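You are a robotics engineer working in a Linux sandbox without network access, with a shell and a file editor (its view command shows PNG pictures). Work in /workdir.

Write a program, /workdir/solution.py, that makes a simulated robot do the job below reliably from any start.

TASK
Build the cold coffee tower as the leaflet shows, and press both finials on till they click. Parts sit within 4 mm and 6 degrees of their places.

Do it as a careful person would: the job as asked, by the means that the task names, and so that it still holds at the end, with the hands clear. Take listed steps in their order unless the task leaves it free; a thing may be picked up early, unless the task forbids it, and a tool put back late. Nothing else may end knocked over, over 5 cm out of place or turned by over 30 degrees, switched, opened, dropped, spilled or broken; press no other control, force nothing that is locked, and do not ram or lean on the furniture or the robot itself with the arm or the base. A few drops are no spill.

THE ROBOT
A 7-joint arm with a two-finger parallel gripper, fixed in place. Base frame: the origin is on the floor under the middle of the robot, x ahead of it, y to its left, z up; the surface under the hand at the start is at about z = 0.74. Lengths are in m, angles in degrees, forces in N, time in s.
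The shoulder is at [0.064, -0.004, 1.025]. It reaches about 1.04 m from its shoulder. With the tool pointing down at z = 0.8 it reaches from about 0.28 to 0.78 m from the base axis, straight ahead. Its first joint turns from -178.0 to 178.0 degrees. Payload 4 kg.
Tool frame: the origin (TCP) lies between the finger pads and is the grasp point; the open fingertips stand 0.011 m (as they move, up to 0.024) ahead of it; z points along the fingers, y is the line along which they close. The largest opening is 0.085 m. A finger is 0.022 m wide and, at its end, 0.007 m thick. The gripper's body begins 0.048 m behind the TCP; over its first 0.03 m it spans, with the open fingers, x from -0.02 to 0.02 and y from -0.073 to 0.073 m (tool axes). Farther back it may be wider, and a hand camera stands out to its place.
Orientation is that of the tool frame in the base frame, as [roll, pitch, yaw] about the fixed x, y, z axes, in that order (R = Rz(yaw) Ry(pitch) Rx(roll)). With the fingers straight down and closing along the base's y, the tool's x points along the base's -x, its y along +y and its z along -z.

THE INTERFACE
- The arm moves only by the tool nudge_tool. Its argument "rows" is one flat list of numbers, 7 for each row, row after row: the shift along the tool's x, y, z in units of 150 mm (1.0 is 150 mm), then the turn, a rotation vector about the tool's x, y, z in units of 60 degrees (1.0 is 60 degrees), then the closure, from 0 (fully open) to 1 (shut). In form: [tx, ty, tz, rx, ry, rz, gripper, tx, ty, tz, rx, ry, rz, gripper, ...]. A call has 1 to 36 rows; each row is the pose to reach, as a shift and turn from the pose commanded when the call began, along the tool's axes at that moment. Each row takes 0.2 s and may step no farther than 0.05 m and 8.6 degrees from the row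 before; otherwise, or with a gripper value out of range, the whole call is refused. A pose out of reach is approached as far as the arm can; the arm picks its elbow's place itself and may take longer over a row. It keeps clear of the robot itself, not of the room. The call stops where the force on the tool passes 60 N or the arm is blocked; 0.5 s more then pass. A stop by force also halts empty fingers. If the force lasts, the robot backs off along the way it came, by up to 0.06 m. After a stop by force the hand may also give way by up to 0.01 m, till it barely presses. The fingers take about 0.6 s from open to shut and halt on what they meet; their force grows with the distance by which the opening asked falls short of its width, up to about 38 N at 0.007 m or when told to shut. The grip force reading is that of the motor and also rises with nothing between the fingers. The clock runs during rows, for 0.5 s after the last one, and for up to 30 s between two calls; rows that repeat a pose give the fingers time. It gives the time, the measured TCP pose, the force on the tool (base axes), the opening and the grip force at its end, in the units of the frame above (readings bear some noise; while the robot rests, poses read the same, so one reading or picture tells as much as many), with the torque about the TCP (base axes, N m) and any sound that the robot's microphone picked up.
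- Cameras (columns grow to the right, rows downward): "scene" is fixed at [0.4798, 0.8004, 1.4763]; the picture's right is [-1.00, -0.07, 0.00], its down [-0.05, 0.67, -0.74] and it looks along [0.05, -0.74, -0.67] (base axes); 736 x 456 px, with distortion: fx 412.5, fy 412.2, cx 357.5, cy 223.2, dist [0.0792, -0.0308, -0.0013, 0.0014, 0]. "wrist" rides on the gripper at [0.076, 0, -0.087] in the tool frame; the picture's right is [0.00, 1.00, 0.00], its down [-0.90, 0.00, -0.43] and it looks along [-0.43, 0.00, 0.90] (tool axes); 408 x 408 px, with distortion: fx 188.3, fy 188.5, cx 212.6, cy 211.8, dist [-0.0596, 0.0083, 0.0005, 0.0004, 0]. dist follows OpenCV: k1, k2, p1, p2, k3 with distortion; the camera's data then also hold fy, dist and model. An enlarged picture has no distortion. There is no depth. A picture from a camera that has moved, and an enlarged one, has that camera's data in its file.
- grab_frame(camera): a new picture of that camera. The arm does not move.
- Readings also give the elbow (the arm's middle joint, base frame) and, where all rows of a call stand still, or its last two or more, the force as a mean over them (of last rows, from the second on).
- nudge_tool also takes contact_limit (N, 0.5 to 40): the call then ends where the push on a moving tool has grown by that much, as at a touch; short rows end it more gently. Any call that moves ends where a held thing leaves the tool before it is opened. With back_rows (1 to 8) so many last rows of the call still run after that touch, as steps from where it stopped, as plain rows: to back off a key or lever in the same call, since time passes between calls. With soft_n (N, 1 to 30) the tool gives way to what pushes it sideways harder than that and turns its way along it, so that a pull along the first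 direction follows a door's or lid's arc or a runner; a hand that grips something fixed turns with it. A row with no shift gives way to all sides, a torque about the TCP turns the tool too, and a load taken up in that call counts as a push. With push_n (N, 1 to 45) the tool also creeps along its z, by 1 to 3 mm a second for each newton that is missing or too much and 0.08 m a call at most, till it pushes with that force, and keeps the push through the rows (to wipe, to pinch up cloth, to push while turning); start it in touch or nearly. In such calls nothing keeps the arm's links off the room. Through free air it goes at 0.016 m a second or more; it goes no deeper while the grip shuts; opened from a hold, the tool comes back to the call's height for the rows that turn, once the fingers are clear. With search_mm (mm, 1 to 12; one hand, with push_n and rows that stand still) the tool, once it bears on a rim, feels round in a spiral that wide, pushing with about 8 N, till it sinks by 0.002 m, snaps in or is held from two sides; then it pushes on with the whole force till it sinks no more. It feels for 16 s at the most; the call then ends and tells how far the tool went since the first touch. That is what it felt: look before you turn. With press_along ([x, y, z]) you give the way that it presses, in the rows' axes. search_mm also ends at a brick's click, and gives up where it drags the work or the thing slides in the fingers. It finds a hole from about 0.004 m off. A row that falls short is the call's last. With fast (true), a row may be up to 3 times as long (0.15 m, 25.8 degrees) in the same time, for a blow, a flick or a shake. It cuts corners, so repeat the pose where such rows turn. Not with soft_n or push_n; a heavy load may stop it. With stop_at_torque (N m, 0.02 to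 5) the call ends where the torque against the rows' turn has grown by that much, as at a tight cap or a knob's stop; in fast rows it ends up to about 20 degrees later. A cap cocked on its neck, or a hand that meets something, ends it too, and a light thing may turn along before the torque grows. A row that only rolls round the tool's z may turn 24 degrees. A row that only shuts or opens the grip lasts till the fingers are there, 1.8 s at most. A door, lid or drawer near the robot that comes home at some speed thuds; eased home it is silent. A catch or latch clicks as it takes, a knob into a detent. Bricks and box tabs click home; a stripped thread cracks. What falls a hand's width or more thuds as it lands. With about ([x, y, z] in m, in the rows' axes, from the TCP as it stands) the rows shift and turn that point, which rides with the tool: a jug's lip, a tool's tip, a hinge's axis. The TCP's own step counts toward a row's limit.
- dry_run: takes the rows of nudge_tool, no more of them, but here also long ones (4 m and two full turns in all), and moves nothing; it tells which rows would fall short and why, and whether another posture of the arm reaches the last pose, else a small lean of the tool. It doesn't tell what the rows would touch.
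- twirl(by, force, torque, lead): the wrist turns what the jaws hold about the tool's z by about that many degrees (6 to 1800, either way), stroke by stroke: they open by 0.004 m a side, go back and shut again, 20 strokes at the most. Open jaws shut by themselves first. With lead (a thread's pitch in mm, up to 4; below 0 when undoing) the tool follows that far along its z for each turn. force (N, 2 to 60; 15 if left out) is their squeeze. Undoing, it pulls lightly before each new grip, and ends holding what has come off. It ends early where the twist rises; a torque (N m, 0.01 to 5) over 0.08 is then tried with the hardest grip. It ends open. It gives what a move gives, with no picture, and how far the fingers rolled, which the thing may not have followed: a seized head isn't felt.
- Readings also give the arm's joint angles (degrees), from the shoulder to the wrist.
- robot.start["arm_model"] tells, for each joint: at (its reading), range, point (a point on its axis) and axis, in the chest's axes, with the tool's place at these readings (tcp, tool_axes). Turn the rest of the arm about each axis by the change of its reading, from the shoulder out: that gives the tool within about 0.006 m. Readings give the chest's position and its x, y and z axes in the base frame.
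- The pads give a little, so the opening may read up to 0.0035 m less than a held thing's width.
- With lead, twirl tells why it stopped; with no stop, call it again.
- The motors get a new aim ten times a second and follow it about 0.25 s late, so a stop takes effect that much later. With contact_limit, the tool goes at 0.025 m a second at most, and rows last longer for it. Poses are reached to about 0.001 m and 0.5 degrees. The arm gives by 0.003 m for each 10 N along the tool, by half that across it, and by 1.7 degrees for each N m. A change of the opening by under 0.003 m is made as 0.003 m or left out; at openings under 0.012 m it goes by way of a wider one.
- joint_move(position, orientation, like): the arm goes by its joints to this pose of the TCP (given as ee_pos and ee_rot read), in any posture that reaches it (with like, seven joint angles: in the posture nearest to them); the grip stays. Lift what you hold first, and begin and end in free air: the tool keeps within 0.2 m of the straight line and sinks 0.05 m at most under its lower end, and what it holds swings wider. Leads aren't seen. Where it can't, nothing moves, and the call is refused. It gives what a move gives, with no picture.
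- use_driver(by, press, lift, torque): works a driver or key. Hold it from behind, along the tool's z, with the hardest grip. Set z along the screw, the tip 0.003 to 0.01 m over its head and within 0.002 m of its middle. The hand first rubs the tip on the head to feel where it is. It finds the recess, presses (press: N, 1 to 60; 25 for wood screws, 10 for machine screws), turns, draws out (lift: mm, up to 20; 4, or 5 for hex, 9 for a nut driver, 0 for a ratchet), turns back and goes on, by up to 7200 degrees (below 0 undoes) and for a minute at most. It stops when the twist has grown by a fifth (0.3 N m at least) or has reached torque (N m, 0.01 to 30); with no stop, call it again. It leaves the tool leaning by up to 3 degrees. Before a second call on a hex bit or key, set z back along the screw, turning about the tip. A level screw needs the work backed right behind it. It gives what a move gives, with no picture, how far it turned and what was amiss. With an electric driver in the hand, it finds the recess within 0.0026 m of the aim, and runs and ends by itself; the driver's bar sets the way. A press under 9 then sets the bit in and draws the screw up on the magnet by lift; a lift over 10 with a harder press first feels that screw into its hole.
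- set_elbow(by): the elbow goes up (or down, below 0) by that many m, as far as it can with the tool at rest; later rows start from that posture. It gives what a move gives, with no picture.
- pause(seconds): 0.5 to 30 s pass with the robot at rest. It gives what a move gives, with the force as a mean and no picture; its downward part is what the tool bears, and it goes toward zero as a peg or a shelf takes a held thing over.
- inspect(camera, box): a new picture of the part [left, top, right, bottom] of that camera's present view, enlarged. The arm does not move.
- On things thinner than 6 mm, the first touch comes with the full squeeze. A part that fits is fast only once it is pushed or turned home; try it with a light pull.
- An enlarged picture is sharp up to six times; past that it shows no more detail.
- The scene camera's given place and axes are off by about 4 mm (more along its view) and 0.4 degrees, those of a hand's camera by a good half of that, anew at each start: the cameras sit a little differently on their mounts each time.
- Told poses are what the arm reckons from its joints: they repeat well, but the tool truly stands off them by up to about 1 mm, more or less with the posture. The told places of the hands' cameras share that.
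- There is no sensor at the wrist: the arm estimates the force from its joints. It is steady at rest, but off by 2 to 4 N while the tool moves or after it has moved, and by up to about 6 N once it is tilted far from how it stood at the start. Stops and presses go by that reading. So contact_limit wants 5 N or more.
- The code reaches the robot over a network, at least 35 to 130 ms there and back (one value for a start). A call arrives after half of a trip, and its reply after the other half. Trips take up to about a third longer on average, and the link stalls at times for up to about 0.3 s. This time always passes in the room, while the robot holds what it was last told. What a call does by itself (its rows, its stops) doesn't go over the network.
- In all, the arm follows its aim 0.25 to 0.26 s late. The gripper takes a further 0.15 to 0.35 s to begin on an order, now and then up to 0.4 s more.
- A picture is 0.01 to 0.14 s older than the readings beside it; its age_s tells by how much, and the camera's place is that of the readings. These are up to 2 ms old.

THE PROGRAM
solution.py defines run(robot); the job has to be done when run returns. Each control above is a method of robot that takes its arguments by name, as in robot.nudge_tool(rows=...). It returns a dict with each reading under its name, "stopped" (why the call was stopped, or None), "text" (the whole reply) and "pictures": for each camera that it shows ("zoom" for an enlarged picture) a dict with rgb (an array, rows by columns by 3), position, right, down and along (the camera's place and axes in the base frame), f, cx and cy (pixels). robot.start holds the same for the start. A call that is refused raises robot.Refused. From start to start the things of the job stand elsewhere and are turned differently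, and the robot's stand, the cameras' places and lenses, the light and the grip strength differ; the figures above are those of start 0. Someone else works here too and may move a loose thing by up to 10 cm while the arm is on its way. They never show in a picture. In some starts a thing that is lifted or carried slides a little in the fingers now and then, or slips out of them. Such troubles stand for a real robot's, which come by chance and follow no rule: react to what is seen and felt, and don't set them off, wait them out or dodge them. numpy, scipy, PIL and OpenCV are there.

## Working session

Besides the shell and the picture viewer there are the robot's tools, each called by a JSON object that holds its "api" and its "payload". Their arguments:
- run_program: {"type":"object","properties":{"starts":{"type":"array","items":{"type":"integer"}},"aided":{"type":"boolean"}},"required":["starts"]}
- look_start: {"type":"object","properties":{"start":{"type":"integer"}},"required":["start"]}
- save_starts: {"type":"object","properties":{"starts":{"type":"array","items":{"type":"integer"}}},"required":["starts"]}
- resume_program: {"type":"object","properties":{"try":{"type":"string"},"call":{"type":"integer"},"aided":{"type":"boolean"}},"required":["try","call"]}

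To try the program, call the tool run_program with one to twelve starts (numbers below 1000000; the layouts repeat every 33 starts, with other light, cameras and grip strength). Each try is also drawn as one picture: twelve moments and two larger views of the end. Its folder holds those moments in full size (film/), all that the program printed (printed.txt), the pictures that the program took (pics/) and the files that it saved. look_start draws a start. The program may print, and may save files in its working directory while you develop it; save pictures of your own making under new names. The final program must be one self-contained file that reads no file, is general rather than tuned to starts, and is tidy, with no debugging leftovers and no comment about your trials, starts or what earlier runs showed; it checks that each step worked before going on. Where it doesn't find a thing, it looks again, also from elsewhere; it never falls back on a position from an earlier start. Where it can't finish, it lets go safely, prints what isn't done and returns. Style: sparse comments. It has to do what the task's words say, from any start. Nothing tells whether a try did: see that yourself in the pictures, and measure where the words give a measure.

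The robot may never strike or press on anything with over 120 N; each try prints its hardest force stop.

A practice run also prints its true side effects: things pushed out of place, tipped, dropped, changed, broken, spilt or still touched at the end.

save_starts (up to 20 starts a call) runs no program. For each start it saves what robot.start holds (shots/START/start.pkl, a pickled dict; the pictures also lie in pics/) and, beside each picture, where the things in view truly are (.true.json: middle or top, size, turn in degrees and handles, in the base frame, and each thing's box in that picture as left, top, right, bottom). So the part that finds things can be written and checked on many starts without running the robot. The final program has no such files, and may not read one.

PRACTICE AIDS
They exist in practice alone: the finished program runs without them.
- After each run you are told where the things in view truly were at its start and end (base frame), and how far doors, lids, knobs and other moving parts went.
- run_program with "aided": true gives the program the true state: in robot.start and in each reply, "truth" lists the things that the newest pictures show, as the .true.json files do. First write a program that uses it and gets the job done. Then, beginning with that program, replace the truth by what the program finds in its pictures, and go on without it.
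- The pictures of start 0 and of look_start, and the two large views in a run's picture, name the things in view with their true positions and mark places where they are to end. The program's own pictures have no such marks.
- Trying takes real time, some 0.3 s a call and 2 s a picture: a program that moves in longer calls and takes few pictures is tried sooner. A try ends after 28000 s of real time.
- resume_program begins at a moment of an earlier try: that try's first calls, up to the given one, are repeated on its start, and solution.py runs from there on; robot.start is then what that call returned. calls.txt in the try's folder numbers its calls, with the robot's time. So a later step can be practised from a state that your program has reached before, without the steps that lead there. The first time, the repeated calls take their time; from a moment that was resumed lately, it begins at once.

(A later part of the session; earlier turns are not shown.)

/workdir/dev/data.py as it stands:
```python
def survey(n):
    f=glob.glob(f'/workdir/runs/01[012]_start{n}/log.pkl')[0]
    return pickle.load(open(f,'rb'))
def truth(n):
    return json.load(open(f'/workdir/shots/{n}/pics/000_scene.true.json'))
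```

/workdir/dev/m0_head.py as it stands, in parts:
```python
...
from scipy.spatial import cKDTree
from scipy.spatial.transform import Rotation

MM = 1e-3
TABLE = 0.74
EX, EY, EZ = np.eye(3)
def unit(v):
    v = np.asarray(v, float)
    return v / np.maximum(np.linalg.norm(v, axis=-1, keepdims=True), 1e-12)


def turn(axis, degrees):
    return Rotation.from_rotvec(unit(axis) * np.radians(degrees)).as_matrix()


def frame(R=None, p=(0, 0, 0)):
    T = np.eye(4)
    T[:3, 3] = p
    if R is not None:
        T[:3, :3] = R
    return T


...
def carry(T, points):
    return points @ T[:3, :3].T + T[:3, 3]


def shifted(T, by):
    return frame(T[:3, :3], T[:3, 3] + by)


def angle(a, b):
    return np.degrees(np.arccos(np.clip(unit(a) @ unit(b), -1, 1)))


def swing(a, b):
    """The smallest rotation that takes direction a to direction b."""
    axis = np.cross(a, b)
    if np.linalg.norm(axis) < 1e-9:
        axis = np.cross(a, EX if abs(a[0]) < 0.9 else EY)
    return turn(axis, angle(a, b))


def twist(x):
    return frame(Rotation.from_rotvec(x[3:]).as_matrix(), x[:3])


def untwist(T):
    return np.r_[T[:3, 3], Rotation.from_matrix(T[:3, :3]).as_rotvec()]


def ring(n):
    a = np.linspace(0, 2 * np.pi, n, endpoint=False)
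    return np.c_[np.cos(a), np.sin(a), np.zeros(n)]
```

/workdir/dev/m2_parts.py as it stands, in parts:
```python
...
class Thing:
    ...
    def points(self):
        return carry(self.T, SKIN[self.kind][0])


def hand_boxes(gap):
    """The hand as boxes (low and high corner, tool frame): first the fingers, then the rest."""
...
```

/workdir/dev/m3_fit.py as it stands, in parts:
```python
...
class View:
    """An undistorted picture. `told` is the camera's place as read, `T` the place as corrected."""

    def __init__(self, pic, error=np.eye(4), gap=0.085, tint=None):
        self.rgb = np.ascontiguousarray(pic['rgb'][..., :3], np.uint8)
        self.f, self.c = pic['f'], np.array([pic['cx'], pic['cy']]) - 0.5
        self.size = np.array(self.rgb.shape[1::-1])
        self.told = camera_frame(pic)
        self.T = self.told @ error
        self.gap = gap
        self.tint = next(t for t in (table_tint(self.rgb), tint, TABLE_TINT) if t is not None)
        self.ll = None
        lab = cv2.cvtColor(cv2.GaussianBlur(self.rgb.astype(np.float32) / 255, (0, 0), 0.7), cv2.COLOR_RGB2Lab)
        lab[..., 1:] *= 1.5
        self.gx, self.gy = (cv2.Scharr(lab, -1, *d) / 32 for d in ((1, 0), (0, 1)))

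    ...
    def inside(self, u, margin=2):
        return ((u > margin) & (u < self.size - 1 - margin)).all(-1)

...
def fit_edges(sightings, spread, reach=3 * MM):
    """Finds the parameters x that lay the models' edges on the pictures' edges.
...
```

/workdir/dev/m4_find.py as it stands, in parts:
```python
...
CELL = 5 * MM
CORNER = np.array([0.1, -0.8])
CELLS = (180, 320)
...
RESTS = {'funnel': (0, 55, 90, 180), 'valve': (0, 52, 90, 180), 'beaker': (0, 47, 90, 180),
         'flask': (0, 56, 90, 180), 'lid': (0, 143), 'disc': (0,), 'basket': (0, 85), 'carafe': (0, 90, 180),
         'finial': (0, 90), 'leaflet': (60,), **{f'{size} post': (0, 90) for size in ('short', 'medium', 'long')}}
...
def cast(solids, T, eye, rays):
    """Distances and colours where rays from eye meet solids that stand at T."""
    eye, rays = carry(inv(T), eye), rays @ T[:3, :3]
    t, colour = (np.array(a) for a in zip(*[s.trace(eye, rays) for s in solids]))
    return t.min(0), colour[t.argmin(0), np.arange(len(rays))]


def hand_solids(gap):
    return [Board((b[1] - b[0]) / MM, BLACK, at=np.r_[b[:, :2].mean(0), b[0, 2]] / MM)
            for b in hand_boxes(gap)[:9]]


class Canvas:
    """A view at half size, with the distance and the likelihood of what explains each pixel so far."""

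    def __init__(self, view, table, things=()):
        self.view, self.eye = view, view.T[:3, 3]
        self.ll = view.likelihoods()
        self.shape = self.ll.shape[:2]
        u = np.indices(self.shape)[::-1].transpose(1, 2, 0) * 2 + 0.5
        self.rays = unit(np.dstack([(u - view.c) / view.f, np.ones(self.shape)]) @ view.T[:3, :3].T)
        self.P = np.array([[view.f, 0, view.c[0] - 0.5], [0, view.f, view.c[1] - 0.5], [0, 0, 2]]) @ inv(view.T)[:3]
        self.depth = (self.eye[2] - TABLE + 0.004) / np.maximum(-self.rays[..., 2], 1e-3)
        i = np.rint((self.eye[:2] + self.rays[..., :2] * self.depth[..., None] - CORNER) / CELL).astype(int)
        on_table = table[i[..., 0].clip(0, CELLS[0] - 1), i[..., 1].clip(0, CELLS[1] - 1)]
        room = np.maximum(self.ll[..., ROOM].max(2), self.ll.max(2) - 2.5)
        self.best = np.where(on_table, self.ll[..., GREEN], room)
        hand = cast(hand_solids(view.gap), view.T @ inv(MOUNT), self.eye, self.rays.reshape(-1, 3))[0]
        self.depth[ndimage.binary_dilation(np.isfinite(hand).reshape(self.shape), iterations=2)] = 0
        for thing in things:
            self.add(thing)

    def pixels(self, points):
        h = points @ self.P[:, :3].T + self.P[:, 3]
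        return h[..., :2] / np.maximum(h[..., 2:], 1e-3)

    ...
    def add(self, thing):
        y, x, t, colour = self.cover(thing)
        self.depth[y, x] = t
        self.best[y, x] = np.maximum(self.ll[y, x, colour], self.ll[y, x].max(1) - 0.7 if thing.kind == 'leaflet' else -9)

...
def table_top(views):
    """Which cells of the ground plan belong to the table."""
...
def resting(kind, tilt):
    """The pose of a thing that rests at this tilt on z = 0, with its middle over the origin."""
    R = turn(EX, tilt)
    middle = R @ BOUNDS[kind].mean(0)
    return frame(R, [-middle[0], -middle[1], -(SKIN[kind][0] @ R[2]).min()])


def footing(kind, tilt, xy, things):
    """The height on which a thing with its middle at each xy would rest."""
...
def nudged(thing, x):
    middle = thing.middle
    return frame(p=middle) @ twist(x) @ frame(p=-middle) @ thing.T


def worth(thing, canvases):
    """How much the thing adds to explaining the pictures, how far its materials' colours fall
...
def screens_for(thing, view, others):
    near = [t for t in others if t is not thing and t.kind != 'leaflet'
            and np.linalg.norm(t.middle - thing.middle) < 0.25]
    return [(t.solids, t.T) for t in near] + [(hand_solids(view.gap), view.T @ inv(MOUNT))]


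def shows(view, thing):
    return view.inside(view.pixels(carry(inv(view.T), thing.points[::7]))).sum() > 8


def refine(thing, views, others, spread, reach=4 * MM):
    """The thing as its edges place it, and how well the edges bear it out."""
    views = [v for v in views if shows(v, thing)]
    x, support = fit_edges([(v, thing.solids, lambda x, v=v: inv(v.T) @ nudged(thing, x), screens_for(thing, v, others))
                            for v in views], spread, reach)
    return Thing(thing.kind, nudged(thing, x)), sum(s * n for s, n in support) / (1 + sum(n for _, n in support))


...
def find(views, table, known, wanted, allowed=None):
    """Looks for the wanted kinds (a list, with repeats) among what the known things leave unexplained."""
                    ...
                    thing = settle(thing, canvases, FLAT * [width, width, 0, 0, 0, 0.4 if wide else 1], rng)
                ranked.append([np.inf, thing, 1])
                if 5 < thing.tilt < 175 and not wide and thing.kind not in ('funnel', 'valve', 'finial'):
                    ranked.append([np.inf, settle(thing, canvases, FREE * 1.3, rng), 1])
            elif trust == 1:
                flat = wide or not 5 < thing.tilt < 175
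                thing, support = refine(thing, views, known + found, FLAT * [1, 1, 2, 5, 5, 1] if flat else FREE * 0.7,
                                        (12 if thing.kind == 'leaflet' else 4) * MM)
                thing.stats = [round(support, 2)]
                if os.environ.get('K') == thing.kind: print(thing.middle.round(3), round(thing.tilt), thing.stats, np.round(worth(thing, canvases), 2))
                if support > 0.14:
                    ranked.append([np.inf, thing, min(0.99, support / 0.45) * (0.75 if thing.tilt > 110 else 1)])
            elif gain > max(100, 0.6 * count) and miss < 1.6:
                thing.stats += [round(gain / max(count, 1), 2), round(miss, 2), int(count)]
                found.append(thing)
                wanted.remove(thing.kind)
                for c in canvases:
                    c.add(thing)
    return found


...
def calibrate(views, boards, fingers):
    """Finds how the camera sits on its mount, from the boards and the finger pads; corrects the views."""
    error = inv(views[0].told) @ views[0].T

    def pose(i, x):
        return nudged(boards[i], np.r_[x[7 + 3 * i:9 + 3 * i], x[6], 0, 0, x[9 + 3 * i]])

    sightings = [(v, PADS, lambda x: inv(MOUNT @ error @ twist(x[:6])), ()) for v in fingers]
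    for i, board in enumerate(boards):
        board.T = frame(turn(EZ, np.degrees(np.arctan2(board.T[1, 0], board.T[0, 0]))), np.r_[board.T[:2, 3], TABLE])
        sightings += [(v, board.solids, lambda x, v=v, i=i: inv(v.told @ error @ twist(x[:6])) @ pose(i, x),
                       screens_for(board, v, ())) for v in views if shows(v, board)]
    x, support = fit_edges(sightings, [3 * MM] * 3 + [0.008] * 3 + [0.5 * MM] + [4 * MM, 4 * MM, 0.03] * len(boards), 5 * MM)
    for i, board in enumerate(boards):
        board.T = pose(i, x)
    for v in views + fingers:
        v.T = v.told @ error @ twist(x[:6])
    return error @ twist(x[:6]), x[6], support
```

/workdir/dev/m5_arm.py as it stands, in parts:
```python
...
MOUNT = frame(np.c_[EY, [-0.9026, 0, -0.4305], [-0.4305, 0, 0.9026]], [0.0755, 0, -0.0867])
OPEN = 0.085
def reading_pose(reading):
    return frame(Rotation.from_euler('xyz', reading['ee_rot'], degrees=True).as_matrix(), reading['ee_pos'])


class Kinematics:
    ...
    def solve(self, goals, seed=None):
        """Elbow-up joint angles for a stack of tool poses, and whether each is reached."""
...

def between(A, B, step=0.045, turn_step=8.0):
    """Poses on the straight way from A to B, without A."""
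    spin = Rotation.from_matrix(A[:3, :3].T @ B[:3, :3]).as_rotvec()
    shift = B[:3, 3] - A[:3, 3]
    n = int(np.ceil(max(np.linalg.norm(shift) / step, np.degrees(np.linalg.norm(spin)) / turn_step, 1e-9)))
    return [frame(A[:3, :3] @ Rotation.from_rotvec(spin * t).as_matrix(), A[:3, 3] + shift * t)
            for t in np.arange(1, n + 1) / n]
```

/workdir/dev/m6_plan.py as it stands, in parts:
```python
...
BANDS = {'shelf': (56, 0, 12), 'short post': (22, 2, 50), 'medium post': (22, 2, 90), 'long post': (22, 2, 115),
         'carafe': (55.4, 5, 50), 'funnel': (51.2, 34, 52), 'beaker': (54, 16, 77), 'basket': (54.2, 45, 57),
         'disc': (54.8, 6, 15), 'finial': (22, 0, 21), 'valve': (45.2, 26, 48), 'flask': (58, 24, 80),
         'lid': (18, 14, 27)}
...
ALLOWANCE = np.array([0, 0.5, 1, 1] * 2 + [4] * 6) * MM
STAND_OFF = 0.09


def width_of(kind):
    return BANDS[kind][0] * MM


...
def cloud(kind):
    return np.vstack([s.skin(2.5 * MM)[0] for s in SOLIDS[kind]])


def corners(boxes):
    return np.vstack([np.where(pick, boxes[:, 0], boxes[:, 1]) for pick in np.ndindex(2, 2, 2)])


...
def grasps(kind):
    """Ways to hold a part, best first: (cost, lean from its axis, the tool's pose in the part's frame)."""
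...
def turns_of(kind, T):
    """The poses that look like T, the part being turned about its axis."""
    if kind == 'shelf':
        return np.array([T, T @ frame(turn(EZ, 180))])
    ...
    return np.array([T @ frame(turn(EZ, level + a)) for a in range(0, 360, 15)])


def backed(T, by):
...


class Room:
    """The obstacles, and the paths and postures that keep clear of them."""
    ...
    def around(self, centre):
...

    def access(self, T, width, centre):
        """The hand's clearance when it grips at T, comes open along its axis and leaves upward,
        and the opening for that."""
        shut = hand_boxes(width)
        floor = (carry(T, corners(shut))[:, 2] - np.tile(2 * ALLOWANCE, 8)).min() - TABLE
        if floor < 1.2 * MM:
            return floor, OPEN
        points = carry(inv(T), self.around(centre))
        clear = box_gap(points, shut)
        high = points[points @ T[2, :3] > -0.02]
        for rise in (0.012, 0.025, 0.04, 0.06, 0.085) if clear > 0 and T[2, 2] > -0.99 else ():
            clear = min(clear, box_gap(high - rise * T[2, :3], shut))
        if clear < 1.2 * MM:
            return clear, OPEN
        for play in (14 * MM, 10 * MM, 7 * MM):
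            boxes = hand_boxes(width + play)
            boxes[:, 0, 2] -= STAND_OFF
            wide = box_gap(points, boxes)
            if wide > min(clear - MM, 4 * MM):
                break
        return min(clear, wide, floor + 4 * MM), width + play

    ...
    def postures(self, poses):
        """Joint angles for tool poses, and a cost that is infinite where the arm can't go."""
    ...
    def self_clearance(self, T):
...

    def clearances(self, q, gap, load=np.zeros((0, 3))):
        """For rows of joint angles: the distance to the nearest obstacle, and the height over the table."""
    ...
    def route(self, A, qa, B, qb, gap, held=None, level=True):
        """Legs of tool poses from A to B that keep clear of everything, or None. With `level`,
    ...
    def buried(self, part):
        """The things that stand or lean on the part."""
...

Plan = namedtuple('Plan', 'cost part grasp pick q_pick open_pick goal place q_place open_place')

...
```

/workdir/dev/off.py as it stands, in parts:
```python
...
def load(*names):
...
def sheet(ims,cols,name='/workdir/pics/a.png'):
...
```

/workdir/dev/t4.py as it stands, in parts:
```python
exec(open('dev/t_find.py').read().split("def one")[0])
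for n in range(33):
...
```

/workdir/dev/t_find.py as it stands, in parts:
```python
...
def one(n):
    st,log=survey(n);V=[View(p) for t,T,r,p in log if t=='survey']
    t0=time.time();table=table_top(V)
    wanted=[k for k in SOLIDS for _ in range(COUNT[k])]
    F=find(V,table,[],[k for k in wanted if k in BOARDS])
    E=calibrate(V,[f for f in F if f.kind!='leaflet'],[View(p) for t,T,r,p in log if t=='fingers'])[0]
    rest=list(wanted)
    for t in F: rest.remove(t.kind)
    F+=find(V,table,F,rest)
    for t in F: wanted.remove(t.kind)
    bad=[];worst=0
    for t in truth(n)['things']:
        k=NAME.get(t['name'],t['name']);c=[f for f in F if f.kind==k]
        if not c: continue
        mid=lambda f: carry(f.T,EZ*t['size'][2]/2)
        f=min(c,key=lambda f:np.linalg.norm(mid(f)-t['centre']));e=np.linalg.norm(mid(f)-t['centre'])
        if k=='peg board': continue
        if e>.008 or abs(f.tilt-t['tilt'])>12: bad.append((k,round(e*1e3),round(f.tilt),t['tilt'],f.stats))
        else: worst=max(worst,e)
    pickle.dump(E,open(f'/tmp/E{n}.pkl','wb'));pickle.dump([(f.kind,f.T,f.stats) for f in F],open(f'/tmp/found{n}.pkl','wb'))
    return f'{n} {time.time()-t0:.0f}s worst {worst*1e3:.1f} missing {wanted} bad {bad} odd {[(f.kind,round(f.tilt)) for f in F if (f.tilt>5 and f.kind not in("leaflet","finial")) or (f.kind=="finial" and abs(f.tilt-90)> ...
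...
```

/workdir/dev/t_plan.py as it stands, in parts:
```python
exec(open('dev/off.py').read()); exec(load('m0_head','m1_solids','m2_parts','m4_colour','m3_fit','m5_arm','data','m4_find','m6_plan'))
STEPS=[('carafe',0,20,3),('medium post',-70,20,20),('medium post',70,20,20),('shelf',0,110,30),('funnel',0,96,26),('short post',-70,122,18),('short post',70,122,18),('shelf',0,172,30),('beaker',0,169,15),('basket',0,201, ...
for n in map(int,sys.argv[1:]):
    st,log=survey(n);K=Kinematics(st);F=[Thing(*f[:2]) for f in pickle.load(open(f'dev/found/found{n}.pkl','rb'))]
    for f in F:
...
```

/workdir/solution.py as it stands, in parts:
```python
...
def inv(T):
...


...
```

```bash
cd /workdir; ls runs | head -80; ls runs/012_start32 2>/dev/null; ls start0/pics; cat start0/pics/000_wrist.json; python3 -c "
import json;d=json.load(open('shots/0/pics/000_scene.true.json'));print(d.keys());print(d['things'][0]);print([t['name'] for t in d['things']])
import pickle
s=pickle.load(open('shots/0/start.pkl','rb'));print(s.keys());print(s['text'][:1500]);print(s['pictures']['wrist'].keys())
"
```

```text
002_start1
004_start0
005_start0
006_start0
007_start0
008_start0
009_start1
009_start12
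009_start8
009_start9
010_start0
010_start1
010_start10
010_start11
010_start2
010_start3
010_start4
010_start5
010_start6
010_start7
010_start8
010_start9
011_start12
011_start13
011_start14
011_start15
011_start16
011_start17
011_start18
011_start19
011_start20
011_start21
011_start22
011_start23
012_start24
012_start25
012_start26
012_start27
012_start28
012_start29
012_start30
012_start31
012_start32
calls.txt
film
film.png
log.pkl
pics
printed.txt
solution.py
000_scene.json
000_scene.png
000_wrist.json
000_wrist.png
{"position": [0.2695, 0.303, 1.1239], "right": [-0.0039, 1.0, 0.0001], "down": [0.9027, 0.0035, 0.4303], "along": [0.4303, 0.0018, -0.9027], "f": 188.3, "cx": 212.6, "cy": 211.8, "fy": 188.5, "dist": [-0.0596, 0.0083, 0.0005, 0.0004, 0], "model": "radial", "age_s": 0.104}dict_keys(['time_s', 'things'])
{'name': 'tower base', 'centre': [0.542, -0.046, 0.76], 'size': [0.2, 0.13, 0.04], 'yaw': -9.0, 'tilt': 0, 'foot_top_z': [0.74, 0.78], 'box': [316, 188, 400, 235]}
['tower base', 'medium post', 'medium post', 'tower shelf', 'short post', 'short post', 'tower shelf', 'long post', 'long post', 'tower shelf', 'small carafe', 'china funnel', 'amber beaker', 'grounds basket', 'spreader disc', 'drip valve']
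dict_keys(['stopped', 'text', 'time', 'ee_pos', 'ee_rot', 'ft_force', 'wrist_torque', 'finger_gap', 'grasp_force', 'joint angles', 'elbow', 'chest position', 'chest axes', 'pictures', 'arm_model'])
time: 0.0
ee_pos: [0.3446, 0.303, 1.0372]
ee_rot: [-179.9, -0.1, -179.8]
ft_force: [0.0, 0.0, 0.0]
wrist_torque: [0.0, 0.0, 0.0]
finger_gap: 0.0851
grasp_force: 0.0
joint angles: [45.2, 15.7, -1.9, 89.7, 0.5, 74.7, 133.0]
elbow: [0.144, 0.0769, 1.4299]
chest position: [0.0001, 0.0, 1.0248]
chest axes: [[1.0, -0.0002, 0.0], [0.0002, 1.0, 0.0], [0.0, 0.0, 1.0]]
dict_keys(['position', 'right', 'down', 'along', 'f', 'cx', 'cy', 'fy', 'dist', 'model', 'age_s', 'rgb'])
```

View /workdir/start0/pics/000_scene.png

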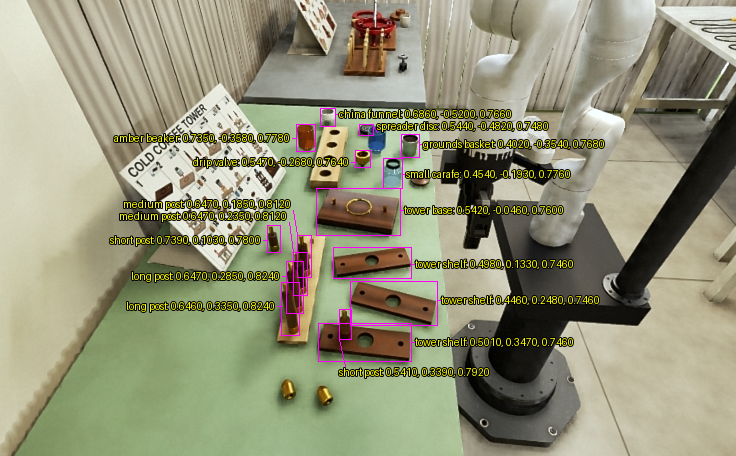

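```bash
cd /workdir; export OMP_NUM_THREADS=1 OPENBLAS_NUM_THREADS=1; cat > dev/t_leaf.py <<'E'
exec(open('dev/off.py').read()); exec(load('m0_head','m1_solids','m2_parts','m4_colour','m3_fit','m5_arm','data','m4_find'))
ims=[]
for n in range(33):
    st,log=survey(n);E=pickle.load(open(f'dev/found/E{n}.pkl','rb'));V=[View(p,E) for t,T,r,p in log if t=='survey']
    L=[Thing(*f[:2]) for f in pickle.load(open(f'dev/found/found{n}.pkl','rb')) if f[0]=='leaflet'][0]
    W,H=336,238
    g=np.stack(np.meshgrid(np.linspace(-.21,.21,W),np.linspace(.297,0,H)),-1);P=carry(L.T,np.dstack([g,np.zeros((H,W))]))
    best=np.zeros((H,W));out=np.zeros((H,W,3),np.uint8)
    for v in V:
        c=carry(inv(v.T),P);u=v.pixels(c).astype(np.float32);d=v.T[:3,3]-P
        q=v.inside(u)*(d@L.T[:3,2])/np.linalg.norm(d,axis=2)**3*(c[...,2]>0)
        im=cv2.remap(v.rgb,u,None,cv2.INTER_LINEAR);m=q>best;out[m]=im[m];best[m]=q[m]
    out=out[...,::-1].copy();cv2.putText(out,str(n),(2,16),0,.6,(0,0,255),2);ims.append(out)
    print(n,[t['name'][:1]+t['name'].split()[-1][:2] for t in truth(n)['things']][:16]==[t['name'][:1]+t['name'].split()[-1][:2] for t in truth(0)['things']],end='; ')
sheet(ims,6)
E
python3 dev/t_leaf.py
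```

```text
0 True; 1 True; 2 True; 3 True; 4 True; 5 True; 6 True; 7 True; 8 True; 9 True; 10 True; 11 True; 12 True; 13 True; 14 True; 15 True; 16 True; 17 True; 18 True; 19 True; 20 True; 21 True; 22 True; 23 True; 24 True; 25 True; 26 True; 27 True; 28 True; 29 True; 30 True; 31 True; 32 True; 
```

View /workdir/pics/a.png

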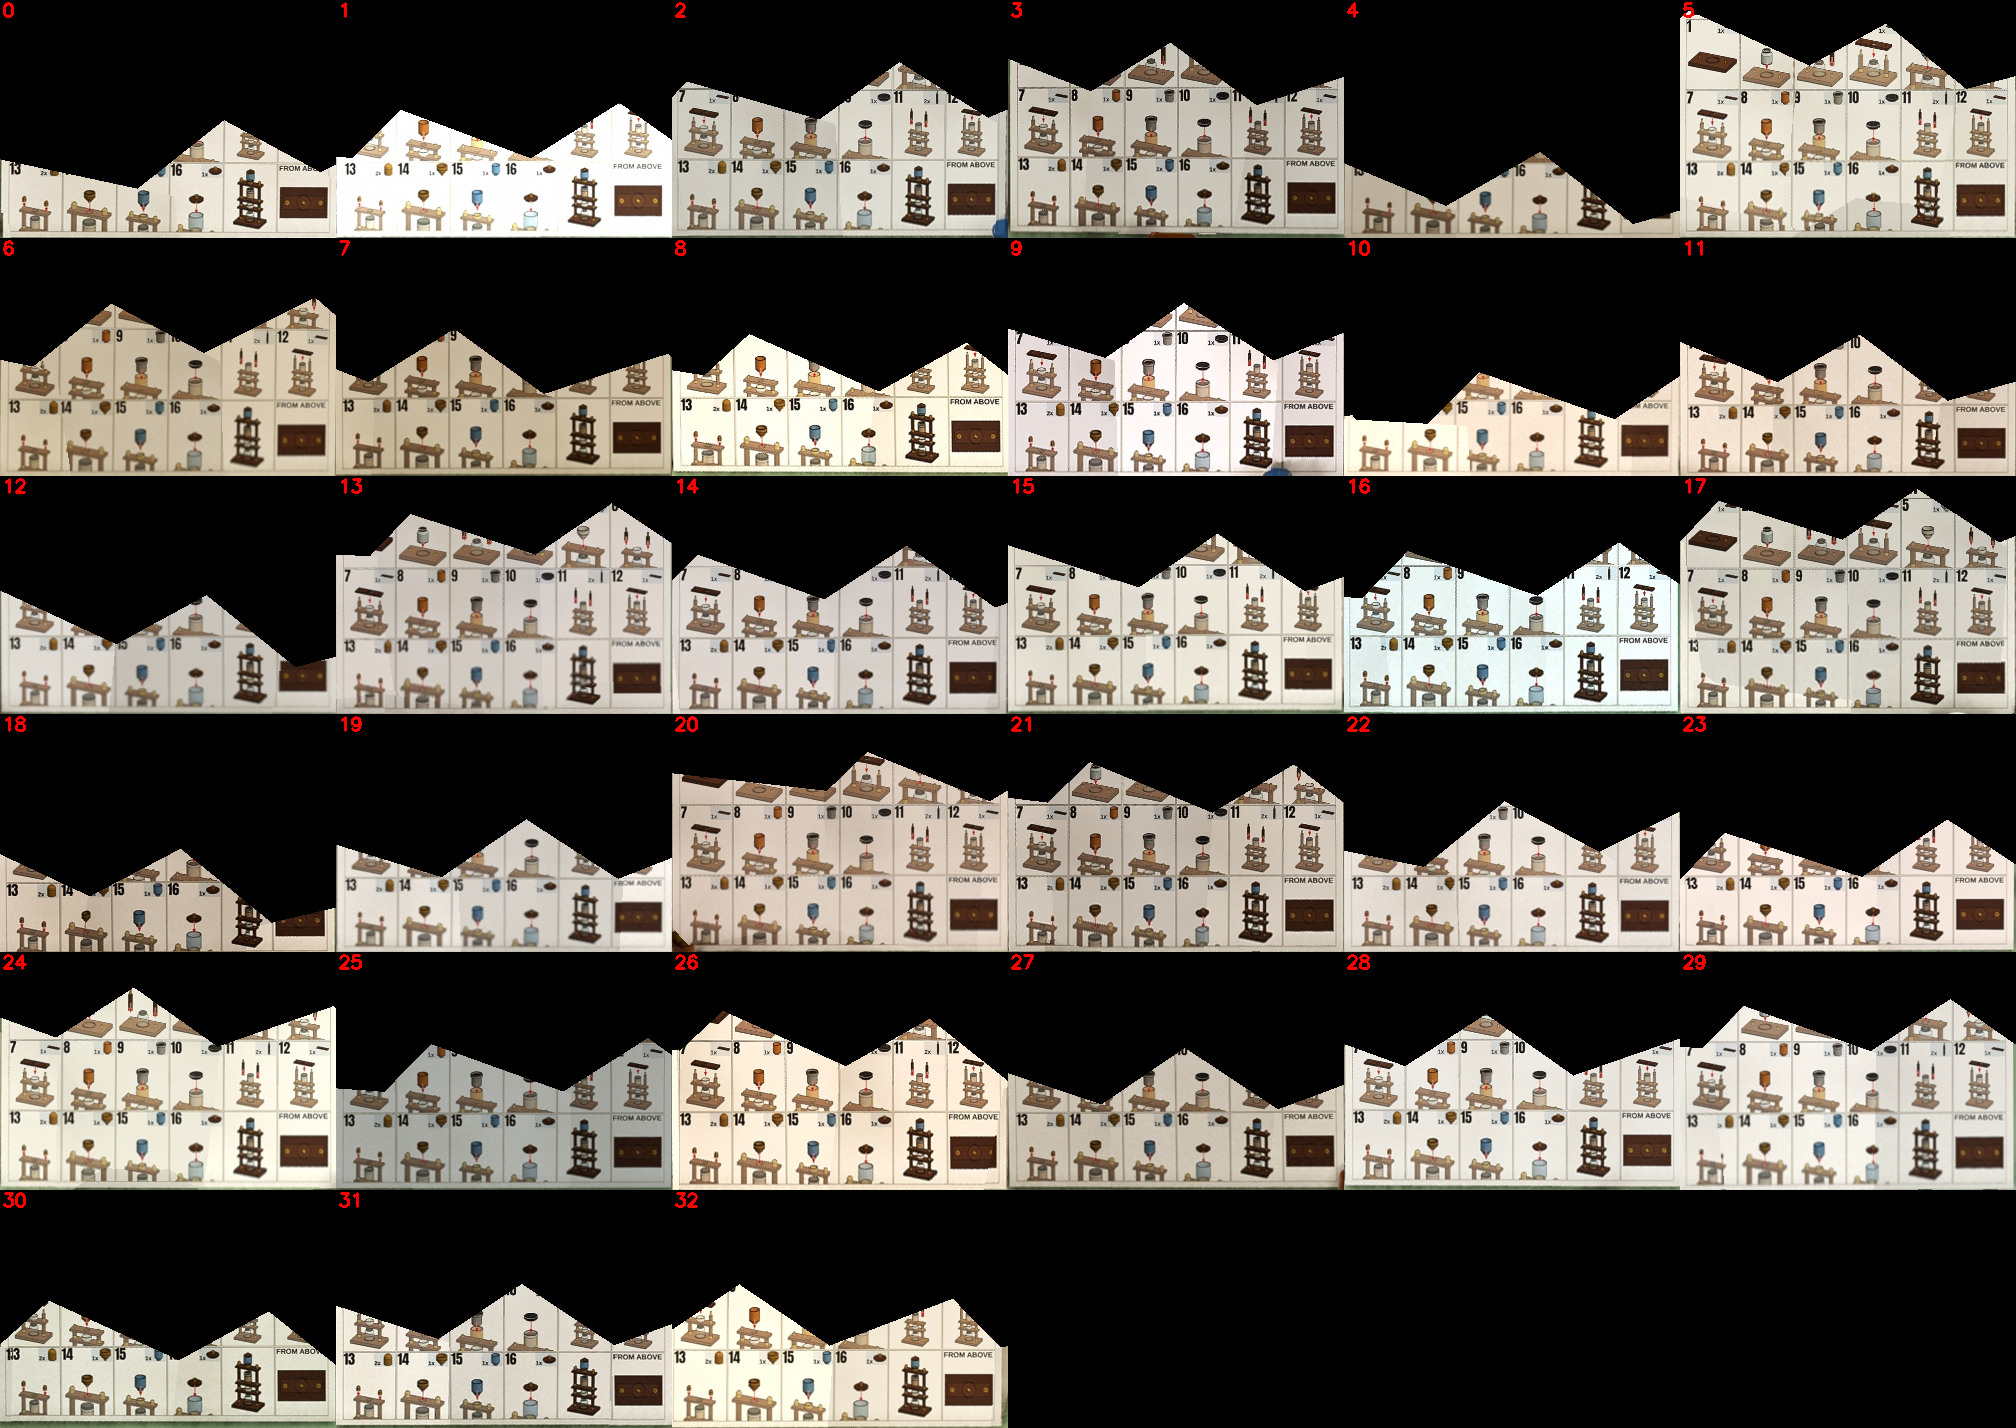

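```bash
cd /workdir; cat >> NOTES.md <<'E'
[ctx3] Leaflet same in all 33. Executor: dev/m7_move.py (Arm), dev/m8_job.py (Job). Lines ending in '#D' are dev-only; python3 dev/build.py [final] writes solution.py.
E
python3 - <<'E'
import re
def sub(f,a,b):
    s=open(f).read();assert s.count(a)==1,(f,a,s.count(a));open(f,'w').write(s.replace(a,b))
sub('dev/m0_head.py','import Rotation','import Rotation, Slerp')
sub('dev/m0_head.py','def ring(n):','''def apart(A, B):
    """The distance (m) and the angle (degrees) between two poses."""
    x = untwist(inv(A) @ B)
    return np.linalg.norm(x[:3]), np.degrees(np.linalg.norm(x[3:]))


def ring(n):''')
s=open('dev/m5_arm.py').read()
s=s[:s.index('def between')]+'''def spaced(poses, step=0.045, turn_step=7.0):
    """Rows along a chain of poses, without its first, that speed up and slow down gently."""
    places, turns = np.array(poses)[:, :3, 3], Rotation.from_matrix(np.array(poses)[:, :3, :3])
    effort = np.maximum(np.linalg.norm(np.diff(places, axis=0), axis=1) / step,
                        np.degrees((turns[:-1].inv() * turns[1:]).magnitude()) / turn_step)
    s = np.r_[0, np.cumsum(effort + 1e-6)]
    paces = np.array([0.3])
    while paces.sum() < s[-1]:
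        i = np.arange(1, len(paces) + 2)
        paces = np.minimum(1, 0.3 * np.minimum(i, i[::-1]))
    t = np.minimum(np.cumsum(paces) / paces.sum(), 1) * s[-1]
    return [frame(R, p) for R, p in zip(Slerp(s, turns)(t).as_matrix(), np.transpose([np.interp(t, s, c) for c in places.T]))]


def gaze(eye, direction, heading):
    """The tool pose at which the camera looks from eye along direction, past the fingers."""
    z = unit(direction)
    x = unit(np.cross(z, heading))
    return frame(np.c_[x, np.cross(z, x), z] @ turn(EX, -16.5), eye) @ inv(MOUNT)


'''
open('dev/m5_arm.py','w').write(s)
sub('dev/m3_fit.py','gap=0.085, tint=None):','gap=0.085, tint=None, held=None):')
sub('dev/m3_fit.py','''        self.gap = gap
''','''        self.gap, self.held = gap, held
        self.tool = self.told @ inv(MOUNT)
''')
sub('dev/m4_find.py','''        hand = cast(hand_solids(view.gap), view.T @ inv(MOUNT), self.eye, self.rays.reshape(-1, 3))[0]
''','''        hand = np.min([cast(*s, self.eye, self.rays.reshape(-1, 3))[0] for s in hand_screens(view)], 0)
''')
sub('dev/m4_find.py','''class Canvas:''','''def hand_screens(view):
    load = [(view.held.solids, view.tool @ view.held.T)] if view.held else []
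    return [(hand_solids(view.gap), view.tool)] + load


class Canvas:''')
sub('dev/m4_find.py',"[(hand_solids(view.gap), view.T @ inv(MOUNT))]","hand_screens(view)")
sub('dev/m4_find.py',"thing.stats = [round(support, 2)]\n","thing.stats = [round(support, 2)]  #D\n")
sub('dev/m4_find.py',"                if os.environ.get('K') == thing.kind: print(thing.middle.round(3), round(thing.tilt), thing.stats, np.round(worth(thing, canvases), 2))\n","")
sub('dev/m4_find.py',"round(miss, 2), int(count)]\n","round(miss, 2), int(count)]  #D\n")
sub('dev/m4_find.py',"    return error @ twist(x[:6]), x[6], support","    return error @ twist(x[:6])\n\n")
sub('dev/m4_find.py',"    x, support = fit_edges(sightings, [3","    x, _ = fit_edges(sightings, [3")
sub('dev/t_find.py',"'fingers'])[0]","'fingers'])")
s=open('dev/m6_plan.py').read()
s=s[:s.index("Plan = namedtuple")]+'''Plan = namedtuple('Plan', 'cost part pose q opening')


def workable(room, tools, rise):
    """Joint angles and costs for tool poses at which a part is taken or set down."""
    raised = tools.copy()
    raised[:, 2, 3] += rise
    q, strain = room.postures(np.vstack([tools, raised, backed(tools, 0.035)]))
    q, strain = q.reshape(3, -1, 7), strain.reshape(3, -1).max(0)
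    strain[np.ptp(q, axis=0).max(1) > 0.8] = np.inf
    return q[0], strain + 0.5 * (1 + tools[:, 2, 2]) ** 2


def plan_pick(room, part, goals, q_now, rise, ledge=-np.inf, bound=np.inf):
    """The best way to take the part so that it can be set at one of the goals, coming down by `rise`.
    The fingers stay above `ledge`, a height on the part."""
    sides = [turns_of(part.kind, part.T), np.vstack([turns_of(part.kind, g) for g in goals])]
    pads, reach, best = corners(hand_boxes(width_of(part.kind))[:2]), {}, None
    for cost, lean, G in grasps(part.kind):
        if cost >= bound:
            break
        if carry(G, pads)[:, 2].min() < ledge + 1.2 * MM:
            continue
        if lean not in reach:
            reach[lean] = [workable(room, side @ G, lift) for side, lift in zip(sides, (LIFT, rise))]
        (qa, a), (qb, b) = reach[lean]
        total = (cost + (a + 0.08 * np.abs(qa - q_now).max(1))[:, None] + b
                 + 0.08 * np.abs(qa[:, None] - qb).max(2))
        openings = [{}, {}]
        while total.min() < bound:
            i, j = np.unravel_index(total.argmin(), total.shape)
            if i in openings[0] and j in openings[1]:
                q, ok = room.kinematics.solve(np.array([sides[0][i], sides[1][j]]) @ G, np.array([qa[i], qb[j]]))
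                if ok.all():
                    bound = total[i, j]
                    best = Plan(bound, part, sides[0][i] @ G, q[0], openings[0][i])
                total[i, j] = np.inf
                continue
            side, k = (0, i) if i not in openings[0] else (1, j)
            clear, openings[side][k] = room.access(sides[side][k] @ G, Thing(part.kind, sides[side][k]))
            extra = np.inf if clear < 1.2 * MM else 2.5 * MM / clear - 0.16
            total[(k, slice(None)) if side == 0 else (slice(None), k)] += extra
    return best


def plan_place(room, held, goals, q_now, rise):
    """Ways to set the held part (its pose given in the tool's frame) at one of the goals, best first."""
    ends = np.vstack([turns_of(held.kind, g) for g in goals])
    tools = ends @ inv(held.T)
    q, cost = workable(room, tools, rise)
    cost += 0.08 * np.abs(q - q_now).max(1)
    plans = []
    for i in np.argsort(cost)[:np.isfinite(cost).sum()]:
        part = Thing(held.kind, ends[i])
        clear, opening = room.access(tools[i], part)
        if clear > 0.3 * MM:
            plans.append(Plan(cost[i] + 2.5 * MM / clear, part, tools[i], q[i], opening))
        if len(plans) == 12:
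            break
    return sorted(plans, key=lambda p: p.cost)


'''
s=s.replace('STAND_OFF = 0.09\n','STAND_OFF = 0.09\nLIFT = 0.04\n')
s=s.replace('''    def access(self, T, width, centre):
        """The hand's clearance when it grips at T, comes open along its axis and leaves upward,
        and the opening for that."""
''','''    def access(self, T, part):
        """The hand's clearance when it grips the part at T, comes open along its axis and leaves upward,
        and the opening for that."""
        width = width_of(part.kind)
''').replace("self.around(centre))","self.around(carry(part.T, EZ * BANDS[part.kind][2] * MM)))")
s=s.replace("if floor < 1.2 * MM:","if floor < 0:").replace("        if clear < 1.2 * MM:\n            return clear, OPEN","        if min(clear, floor) < 0.3 * MM:\n            return 0, OPEN").replace("floor + 4 * MM), width + play","2 * floor), width + play")
open('dev/m6_plan.py','w').write(s)
E
cat > dev/m7_move.py <<'E'
# ---------------------------------------------------------------- moving

class Trouble(Exception):
    """Something didn't go as planned."""


class Arm:
    def __init__(self, robot):
        self.robot, self.kinematics = robot, Kinematics(robot.start)
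        self.lens = robot.start['pictures']['wrist']
        self.opening, self.clicked = OPEN, False
        self.note(robot.start)

    def note(self, reading):
        self.pose, self.joints = reading_pose(reading), np.radians(reading['joint angles'])
        self.gap, self.force, self.stopped = reading['finger_gap'], np.array(reading['ft_force']), reading['stopped']
        self.clicked |= 'click' in reading['text']
        D.reading(reading)  #D

    @property
    def q(self):
        """The joint angles at which the model's tool stands where the true one does."""
        q, ok = self.kinematics.solve(self.pose[None], self.joints)
        return q[0] if ok[0] else self.joints

    def send(self, poses, **options):
        rows = []
        for P in poses:
            x = untwist(inv(self.pose) @ P)
            rows += [*x[:3] / 0.15, *np.degrees(x[3:]) / 60, 1 - min(self.opening / OPEN, 1)]
        self.note(self.robot.nudge_tool(rows=[float(v) for v in rows], **options))
        D.sent(self, poses, options)  #D

    def follow(self, legs, step=0.045):
        rows = []
        for leg in legs:
            rows += spaced([rows[-1] if rows else self.pose, *leg], step)
        while rows:
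            rows[:1] = spaced([self.pose, rows[0]]) if apart(self.pose, rows[0])[0] > 0.049 else rows[:1]
            n = next((i for i, P in enumerate(rows[:36]) if apart(self.pose, P)[1] > 110), min(36, len(rows)))
            self.send(rows[:n])
            if self.stopped:
                raise Trouble(f'the arm stopped: {self.stopped}')
            if np.greater(apart(self.pose, rows[n - 1]), (0.012, 1.4)).any():
                self.robot_elbow()
                self.send(spaced([self.pose, rows[n - 1]])[:12])
                if np.greater(apart(self.pose, rows[n - 1]), (0.005, 1.4)).any():
                    raise Trouble('the arm fell short')
            rows = rows[n:]

    def robot_elbow(self):
        if abs(self.joints[2]) > np.radians(20):
            self.note(self.robot.set_elbow(by=0.15))
            D.log('  elbow', np.degrees(self.joints).round())  #D

    def move(self, *poses, step=0.045):
        self.follow([[P] for P in poses], step)

    def settle(self, P):
        """Goes to P as exactly as the arm can."""
        for _ in range(3):
            if np.greater(apart(self.pose, P), (0.45 * MM, 0.25)).any():
                self.move(P)

    def feel(self, P, limit=8, step=3 * MM):
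        """Goes slowly to P, or until something is touched."""
        self.send(spaced([self.pose, P], max(step, apart(self.pose, P)[0] / 30)), contact_limit=limit)

    def grip(self, opening):
        self.opening = opening
        self.send([self.pose])

    def picture(self, box):
        reading = self.robot.inspect(camera='wrist', box=[int(v) for v in box])
        D.truth(reading)  #D
        return reading['pictures']['zoom']

    def box_for(self, points, margin):
        """The part of the hand camera's view that takes in the points, with a margin (m) round them."""
        p = carry(inv(self.pose @ MOUNT), points)
        x = (p[:, :2] / np.maximum(p[:, 2:], 0.02)).clip(-1.3, 1.3)
        u = x * (1 + self.lens['dist'][0] * (x ** 2).sum(1, keepdims=True)) * self.lens['f'] + [self.lens['cx'], self.lens['cy']]
        size = self.lens['rgb'].shape[0]
        low, high = u.min(0).clip(0, size), u.max(0).clip(0, size)
        half = int(np.clip((high - low).max() / 2 + margin * self.lens['f'] / max(p[:, 2].mean(), 0.05), 36, size / 2))
        middle = ((low + high) / 2).clip(half, size - half).astype(int)
        return [*(middle - half), *(middle + half)]


E
cat > dev/m8_job.py <<'E'
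# ---------------------------------------------------------------- the job

# The leaflet's steps: the part, its place along the base, its foot's height, and how deep it goes in (mm).
Step = namedtuple('Step', 'kind x z depth')
STEPS = [Step(*s) for s in (
    ('base', 0, 0, 0), ('carafe', 0, 20, 3), ('medium post', -PIN_X, 20, 20), ('medium post', PIN_X, 20, 20),
    ('shelf', 0, 110, 30), ('funnel', 0, 96, 26), ('short post', -PIN_X, 122, 18), ('short post', PIN_X, 122, 18),
    ('shelf', 0, 172, 30), ('beaker', 0, 169, 15), ('basket', 0, 201, 45), ('disc', 0, 252, 6),
    ('long post', -PIN_X, 184, 18), ('long post', PIN_X, 184, 18), ('shelf', 0, 299, 30),
    ('finial', -PIN_X, 311, 18), ('finial', PIN_X, 311, 18), ('valve', 0, 285, 26), ('flask', 0, 319, 14),
    ('lid', 0, 392, 7))]
HOVER = 0.025
SURVEY_BOX, FINGER_BOX, WHOLE_BOX = (92, 20, 332, 260), (112, 170, 312, 370), (0, 0, 408, 408)


def stations(side):
    ys = np.linspace(0.5, -0.5, 6) * (1 if side > 0 else -1)
    return ([gaze([0.4, y, 1.15], -EZ, turn(EZ, 55) @ [0.4, y, 0]) for y in ys]
            + [gaze([0.63 - 0.1 * abs(y), y, 1.15], [0.05, 0, -1], turn(EZ, -30) @ [0.6, y, 0]) for y in ys[::-1]])


def supports(step):
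    """The steps whose parts the step's part goes onto."""
    before = STEPS[:STEPS.index(step)]
    if step.kind == 'shelf':
        return before[-2:]
    return [s for s in before if s.x == step.x or s.kind == 'base'][-1:]


def rested(thing, others):
    """The thing set exactly upright and onto its footing, where it is nearly so."""
    middle = thing.middle
    if thing.tilt < 4:
        thing = Thing(thing.kind, frame(swing(thing.T[:3, 2], EZ), middle) @ shifted(thing.T, -middle))
    if thing.kind != 'leaflet':
        floor = footing(thing.kind, 0 if thing.tilt < 4 else 90, middle[None, :2], others)[0]
        drop = carry(thing.T, cloud(thing.kind))[:, 2].min() - floor
        if abs(drop) < 3 * MM:
            thing = Thing(thing.kind, shifted(thing.T, -EZ * drop))
    return thing


class Job:
    def __init__(self, robot):
        self.arm = Arm(robot)
        self.error, self.tint, self.table = np.eye(4), None, None
        self.loose, self.tower, self.held = [], {}, None
        self.ghosts, self.studied, self.fast = [], [], set()

    @property
    def things(self):
        return [*self.tower.values(), *self.loose]

    def others(self, thing):
        return [t for t in self.things if t is not thing]

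    def room(self, without=None):
        return Room(self.arm.kinematics, self.others(without) + self.ghosts)

    def missing(self):
        kinds = [t.kind for t in self.things + [self.held] if t]
        return [k for k in SOLIDS for _ in range(COUNT[k] - kinds.count(k))]

    def travel(self, T, q):
        """Goes to T by a clear way; tells whether there was one."""
        arm = self.arm
        arm.robot_elbow()
        legs = self.room().route(arm.pose, arm.q, T, q, max(arm.gap, arm.opening), self.held)
        if legs is not None:
            arm.follow(legs)
            self.check_hold()
        return legs is not None

    def check_hold(self):
        if self.held and self.arm.gap < width_of(self.held.kind) - 5 * MM:
            raise Trouble(f'the {self.held.kind} slipped out')

    # ------------------------------------------------------------ looking

    def look(self, box):
        view = View(self.arm.picture(box), self.error, self.arm.gap, self.tint, self.held)
        self.tint = view.tint
        D.view(view, self)  #D
        return view

    def survey(self):
        arm = self.arm
        arm.move(shifted(arm.pose, EZ * max(0, 1.05 - arm.pose[2, 3])))
        poses = np.array(stations(arm.pose[1, 3]))
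        views, fingers = [], []
        for T, q in zip(poses, arm.kinematics.solve(poses)[0]):
            if self.travel(T, q):
                views.append(self.look(SURVEY_BOX))
                if len(views) == 3:
                    fingers.append(self.look(FINGER_BOX))
        self.table = table_top(views)
        boards = find(views, self.table, [], [k for k in self.missing() if k in BOARDS])
        self.error = calibrate(views, [b for b in boards if b.kind != 'leaflet'], fingers)
        self.take_note(boards)
        self.take_note(find(views, self.table, self.things, self.missing()))
        D.log('survey', untwist(self.error).round(4), self.missing())  #D

    def take_note(self, found):
        for thing in found:
            D.log('  found', thing.kind, thing.middle.round(3), round(thing.tilt), *getattr(thing, 'stats', ()), quiet=len(found) > 5)  #D
            thing = rested(thing, self.things)
            ghosts = [g for g in self.ghosts if g.kind == thing.kind]
            if ghosts:
                self.ghosts.remove(min(ghosts, key=lambda g: np.linalg.norm(g.middle - thing.middle)))
            if thing.kind == 'base':
                self.tower = {STEPS[0]: thing}
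            else:
                self.loose.append(thing)

    def lose(self, thing):
        self.loose.remove(thing)
        self.ghosts.append(thing)

    def drop_absent(self, views):
        """Gives up the loose things that the views don't show at their places; tells whether there were any."""
        canvases, absent = [Canvas(v, self.table) for v in views], []
        for thing in sorted(self.things, key=lambda t: t.middle[2]):
            gain, miss, count = worth(thing, canvases)
            D.stat(thing, gain, miss, count)  #D
            if thing.kind in BANDS and thing in self.loose and count > 80 and gain < -0.5 * count and miss > 1.8:
                absent.append(thing)
            else:
                for c in canvases:
                    c.add(thing)
        absent = [t for t in absent if self.is_absent(t, views)]
        for thing in absent:
            self.lose(thing)
        return bool(absent)

    def is_absent(self, thing, views):
        gain, miss, count = worth(thing, [Canvas(v, self.table, self.others(thing)) for v in views])
        D.log('  absent?', thing.kind, thing.middle.round(3), round(gain / max(count, 1), 2), round(miss, 2), count)  #D
        return count > 80 and gain < -0.5 * count and miss > 1.8

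    def view_anew(self, spot, radius, earlier):
        """Goes where the spot can be seen, away from the earlier views, and takes a picture of it; or None."""
        distance = 0.2 + radius
        ways = np.vstack([[EZ]] + [unit(ring(8) * slope + EZ) for slope in (0.3, 0.7, 1.3)])
        marks = spot + ring(8) * min(radius, 0.05) / 2
        cost = []
        for way in ways:
            eye = spot + way * distance
            blocked = np.any([cast(t.solids, t.T, eye, unit(marks - eye))[0] < distance - 0.03 for t in self.things], 0)
            near = sum(max(0, 1 - angle(way, v.T[:3, 3] - spot) / 35) for v in earlier)
            cost += [4 * np.mean(blocked) + 4 * near + 2 * (1 - way[2])] * 8
        poses = np.array([gaze(spot + way * distance, -way, heading) for way in ways for heading in ring(8)])
        room = self.room()
        q, strain = room.postures(poses)
        cost = cost + strain + 0.3 * np.abs(q - self.arm.joints).max(1)
        order = np.argsort(cost)[:min(40, np.isfinite(cost).sum())]
        if len(order):
            clear, high = room.clearances(q[order], OPEN, self.held.points if self.held else np.zeros((0, 3)))
            for i in order[(clear > 0.025) & (high > 0.06)][:4]:
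                if self.travel(poses[i], q[i]):
                    self.arm.settle(poses[i])
                    return self.look(self.arm.box_for(spot[None], radius))
        return None

    def seek(self, spot, radius):
        """Looks round a spot from several sides for what is missing."""
        D.log(' seek', self.missing(), spot.round(3), radius)  #D
        views = []
        allowed = np.linalg.norm(np.indices(CELLS).transpose(1, 2, 0) * CELL + CORNER - spot[:2], axis=2) < 1.3 * radius
        for _ in range(3):
            view = self.view_anew(spot, radius, views)
            if view is None:
                break
            views.append(view)
            if len(views) > 1:
                self.drop_absent(views)
                found = find(views, self.table, self.things, self.missing(), allowed)
                self.take_note(found)
                if found:
                    break

    def search(self):
        """Looks for the missing parts: where they last were, and then all over the table."""
        for ghost in list(self.ghosts):
            if ghost in self.ghosts:
                self.seek(np.r_[ghost.middle[:2], TABLE + 0.02], 0.16)

    def search_all(self):
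        views = []
        for x, y in [(0.35, y) for y in np.linspace(-0.5, 0.5, 6)] + [(0.65, y) for y in np.linspace(0.5, -0.5, 6)]:
            view = self.view_anew(np.array([x, y, TABLE]), 0.22, [])
            views += [view] if view else []
        self.drop_absent(views)
        self.take_note(find(views, self.table, self.things, self.missing()))

    def study(self, part):
        """Takes a close look at a part that doesn't stand upright."""
        self.lose(part)
        known = list(self.loose)
        self.seek(part.middle, np.linalg.norm(BOUNDS[part.kind][1] - BOUNDS[part.kind][0]) / 2 + 0.02)
        self.studied += [t for t in self.loose if t not in known]

    def relocate(self, part, views, reach):
        upright = part.tilt < 1
        spread = [reach, reach, 0.4 * MM] + ([1e-4, 1e-4, 0.05] if upright else [0.03, 0.03, 0.08])
        thing, support = refine(part, views, self.others(part), spread, reach)
        D.log(f'  relocate {part.kind} s{support:.2f}', ((thing.middle - part.middle) / MM).round(1), f'{apart(thing.T, part.T)[1]:.1f}deg', D.off(thing))  #D
        if support < 0.16:
            self.lose(part)
            raise Trouble(f'the {part.kind} is not where it was')
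        part.T = thing.T

    def fit_grip(self, view):
        """Finds how the held part sits in the fingers now."""
        held, to_camera = self.held, inv(MOUNT @ self.error)
        screens = hand_screens(view)[:1]

        def fit(start, slack, reach):
            T = twist(start) @ held.T
            spread = [slack, 0.3 * MM, slack, 0.004, 15 * slack, 0.004]
            x, [(support, n)] = fit_edges([(view, held.solids, lambda x: to_camera @ twist(x) @ T, screens)], spread, reach)
            return support * n / (n + 30), twist(x) @ T

        support, T = fit(np.zeros(6), 0.5 * MM, 1.5 * MM)
        slipped = max((fit([x * MM, 0, z * MM, 0, np.radians(a), 0], 4 * MM, 3 * MM)
                       for x, z in ((0, 0), (0, 6), (6, 0), (-6, 0)) for a in (0, 7, -7)), key=lambda f: f[0])
        D.log(f'  grip s{support:.2f}', D.tw(T @ inv(held.T)), f'free s{slipped[0]:.2f}', D.tw(slipped[1] @ inv(held.T)), D.off(Thing(held.kind, view.tool @ T)))  #D
        if slipped[0] > 1.15 * support + 0.02:
            support, T = slipped
        self.held = view.held = Thing(held.kind, T)
        return support

    def fit_tower(self, views, focus, play, reach=2.5 * MM):
        """Lays the tower on the views: as a whole, and the parts in focus each with some play of its own.
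        Returns how well each of these is borne out."""
        parts = [self.tower[s] for s in focus]
        centre = parts[0].middle
        near = sorted((t for t in self.tower.values() if t not in parts), key=lambda t: cKDTree(t.points).query(centre)[0])

        def pose(thing, x):
            own = x[4 + 6 * parts.index(thing):][:6] if thing in parts else np.zeros(6)
            return frame(turn(EZ, np.degrees(x[3])), centre + x[:3]) @ shifted(nudged(thing, own), -centre)

        seen = [(v, t) for v in views for t in parts + near[:5] if shows(v, t)]
        x, support = fit_edges([(v, t.solids, lambda x, v=v, t=t: inv(v.T) @ pose(t, x), screens_for(t, v, self.things))
                                for v, t in seen], [1.5 * MM, 1.5 * MM, 0.5 * MM, 0.01] + list(play) * len(parts), reach)
        D.log('  tower', D.tw(x[:4]), [D.tw(x[4 + 6 * i:][:6]) for i in range(len(parts))], ' '.join(f'{t.kind[:4]}{s:.2f}/{n}' for (_, t), (s, n) in zip(seen, support)))  #D
        x[2] = 0
        for thing in self.tower.values():
            thing.T = pose(thing, x)
        weights = np.array([[n * (t is part) for part in parts] + [n] for (_, t), (_, n) in zip(seen, support)]).reshape(-1, len(parts) + 1)
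        return np.array([s for s, _ in support]) @ weights / (weights.sum(0) + 5)

    # ------------------------------------------------------------ handling

    def seat(self, step):
        """Where the step's part belongs, on the parts below it as they stand."""
        base = self.tower[STEPS[0]].T
        below = np.array([self.tower[s].T[:3, 3] for s in supports(step)])
        T = base @ frame(p=[step.x * MM, 0, step.z * MM])
        if step.x == 0 or step.z > 20:
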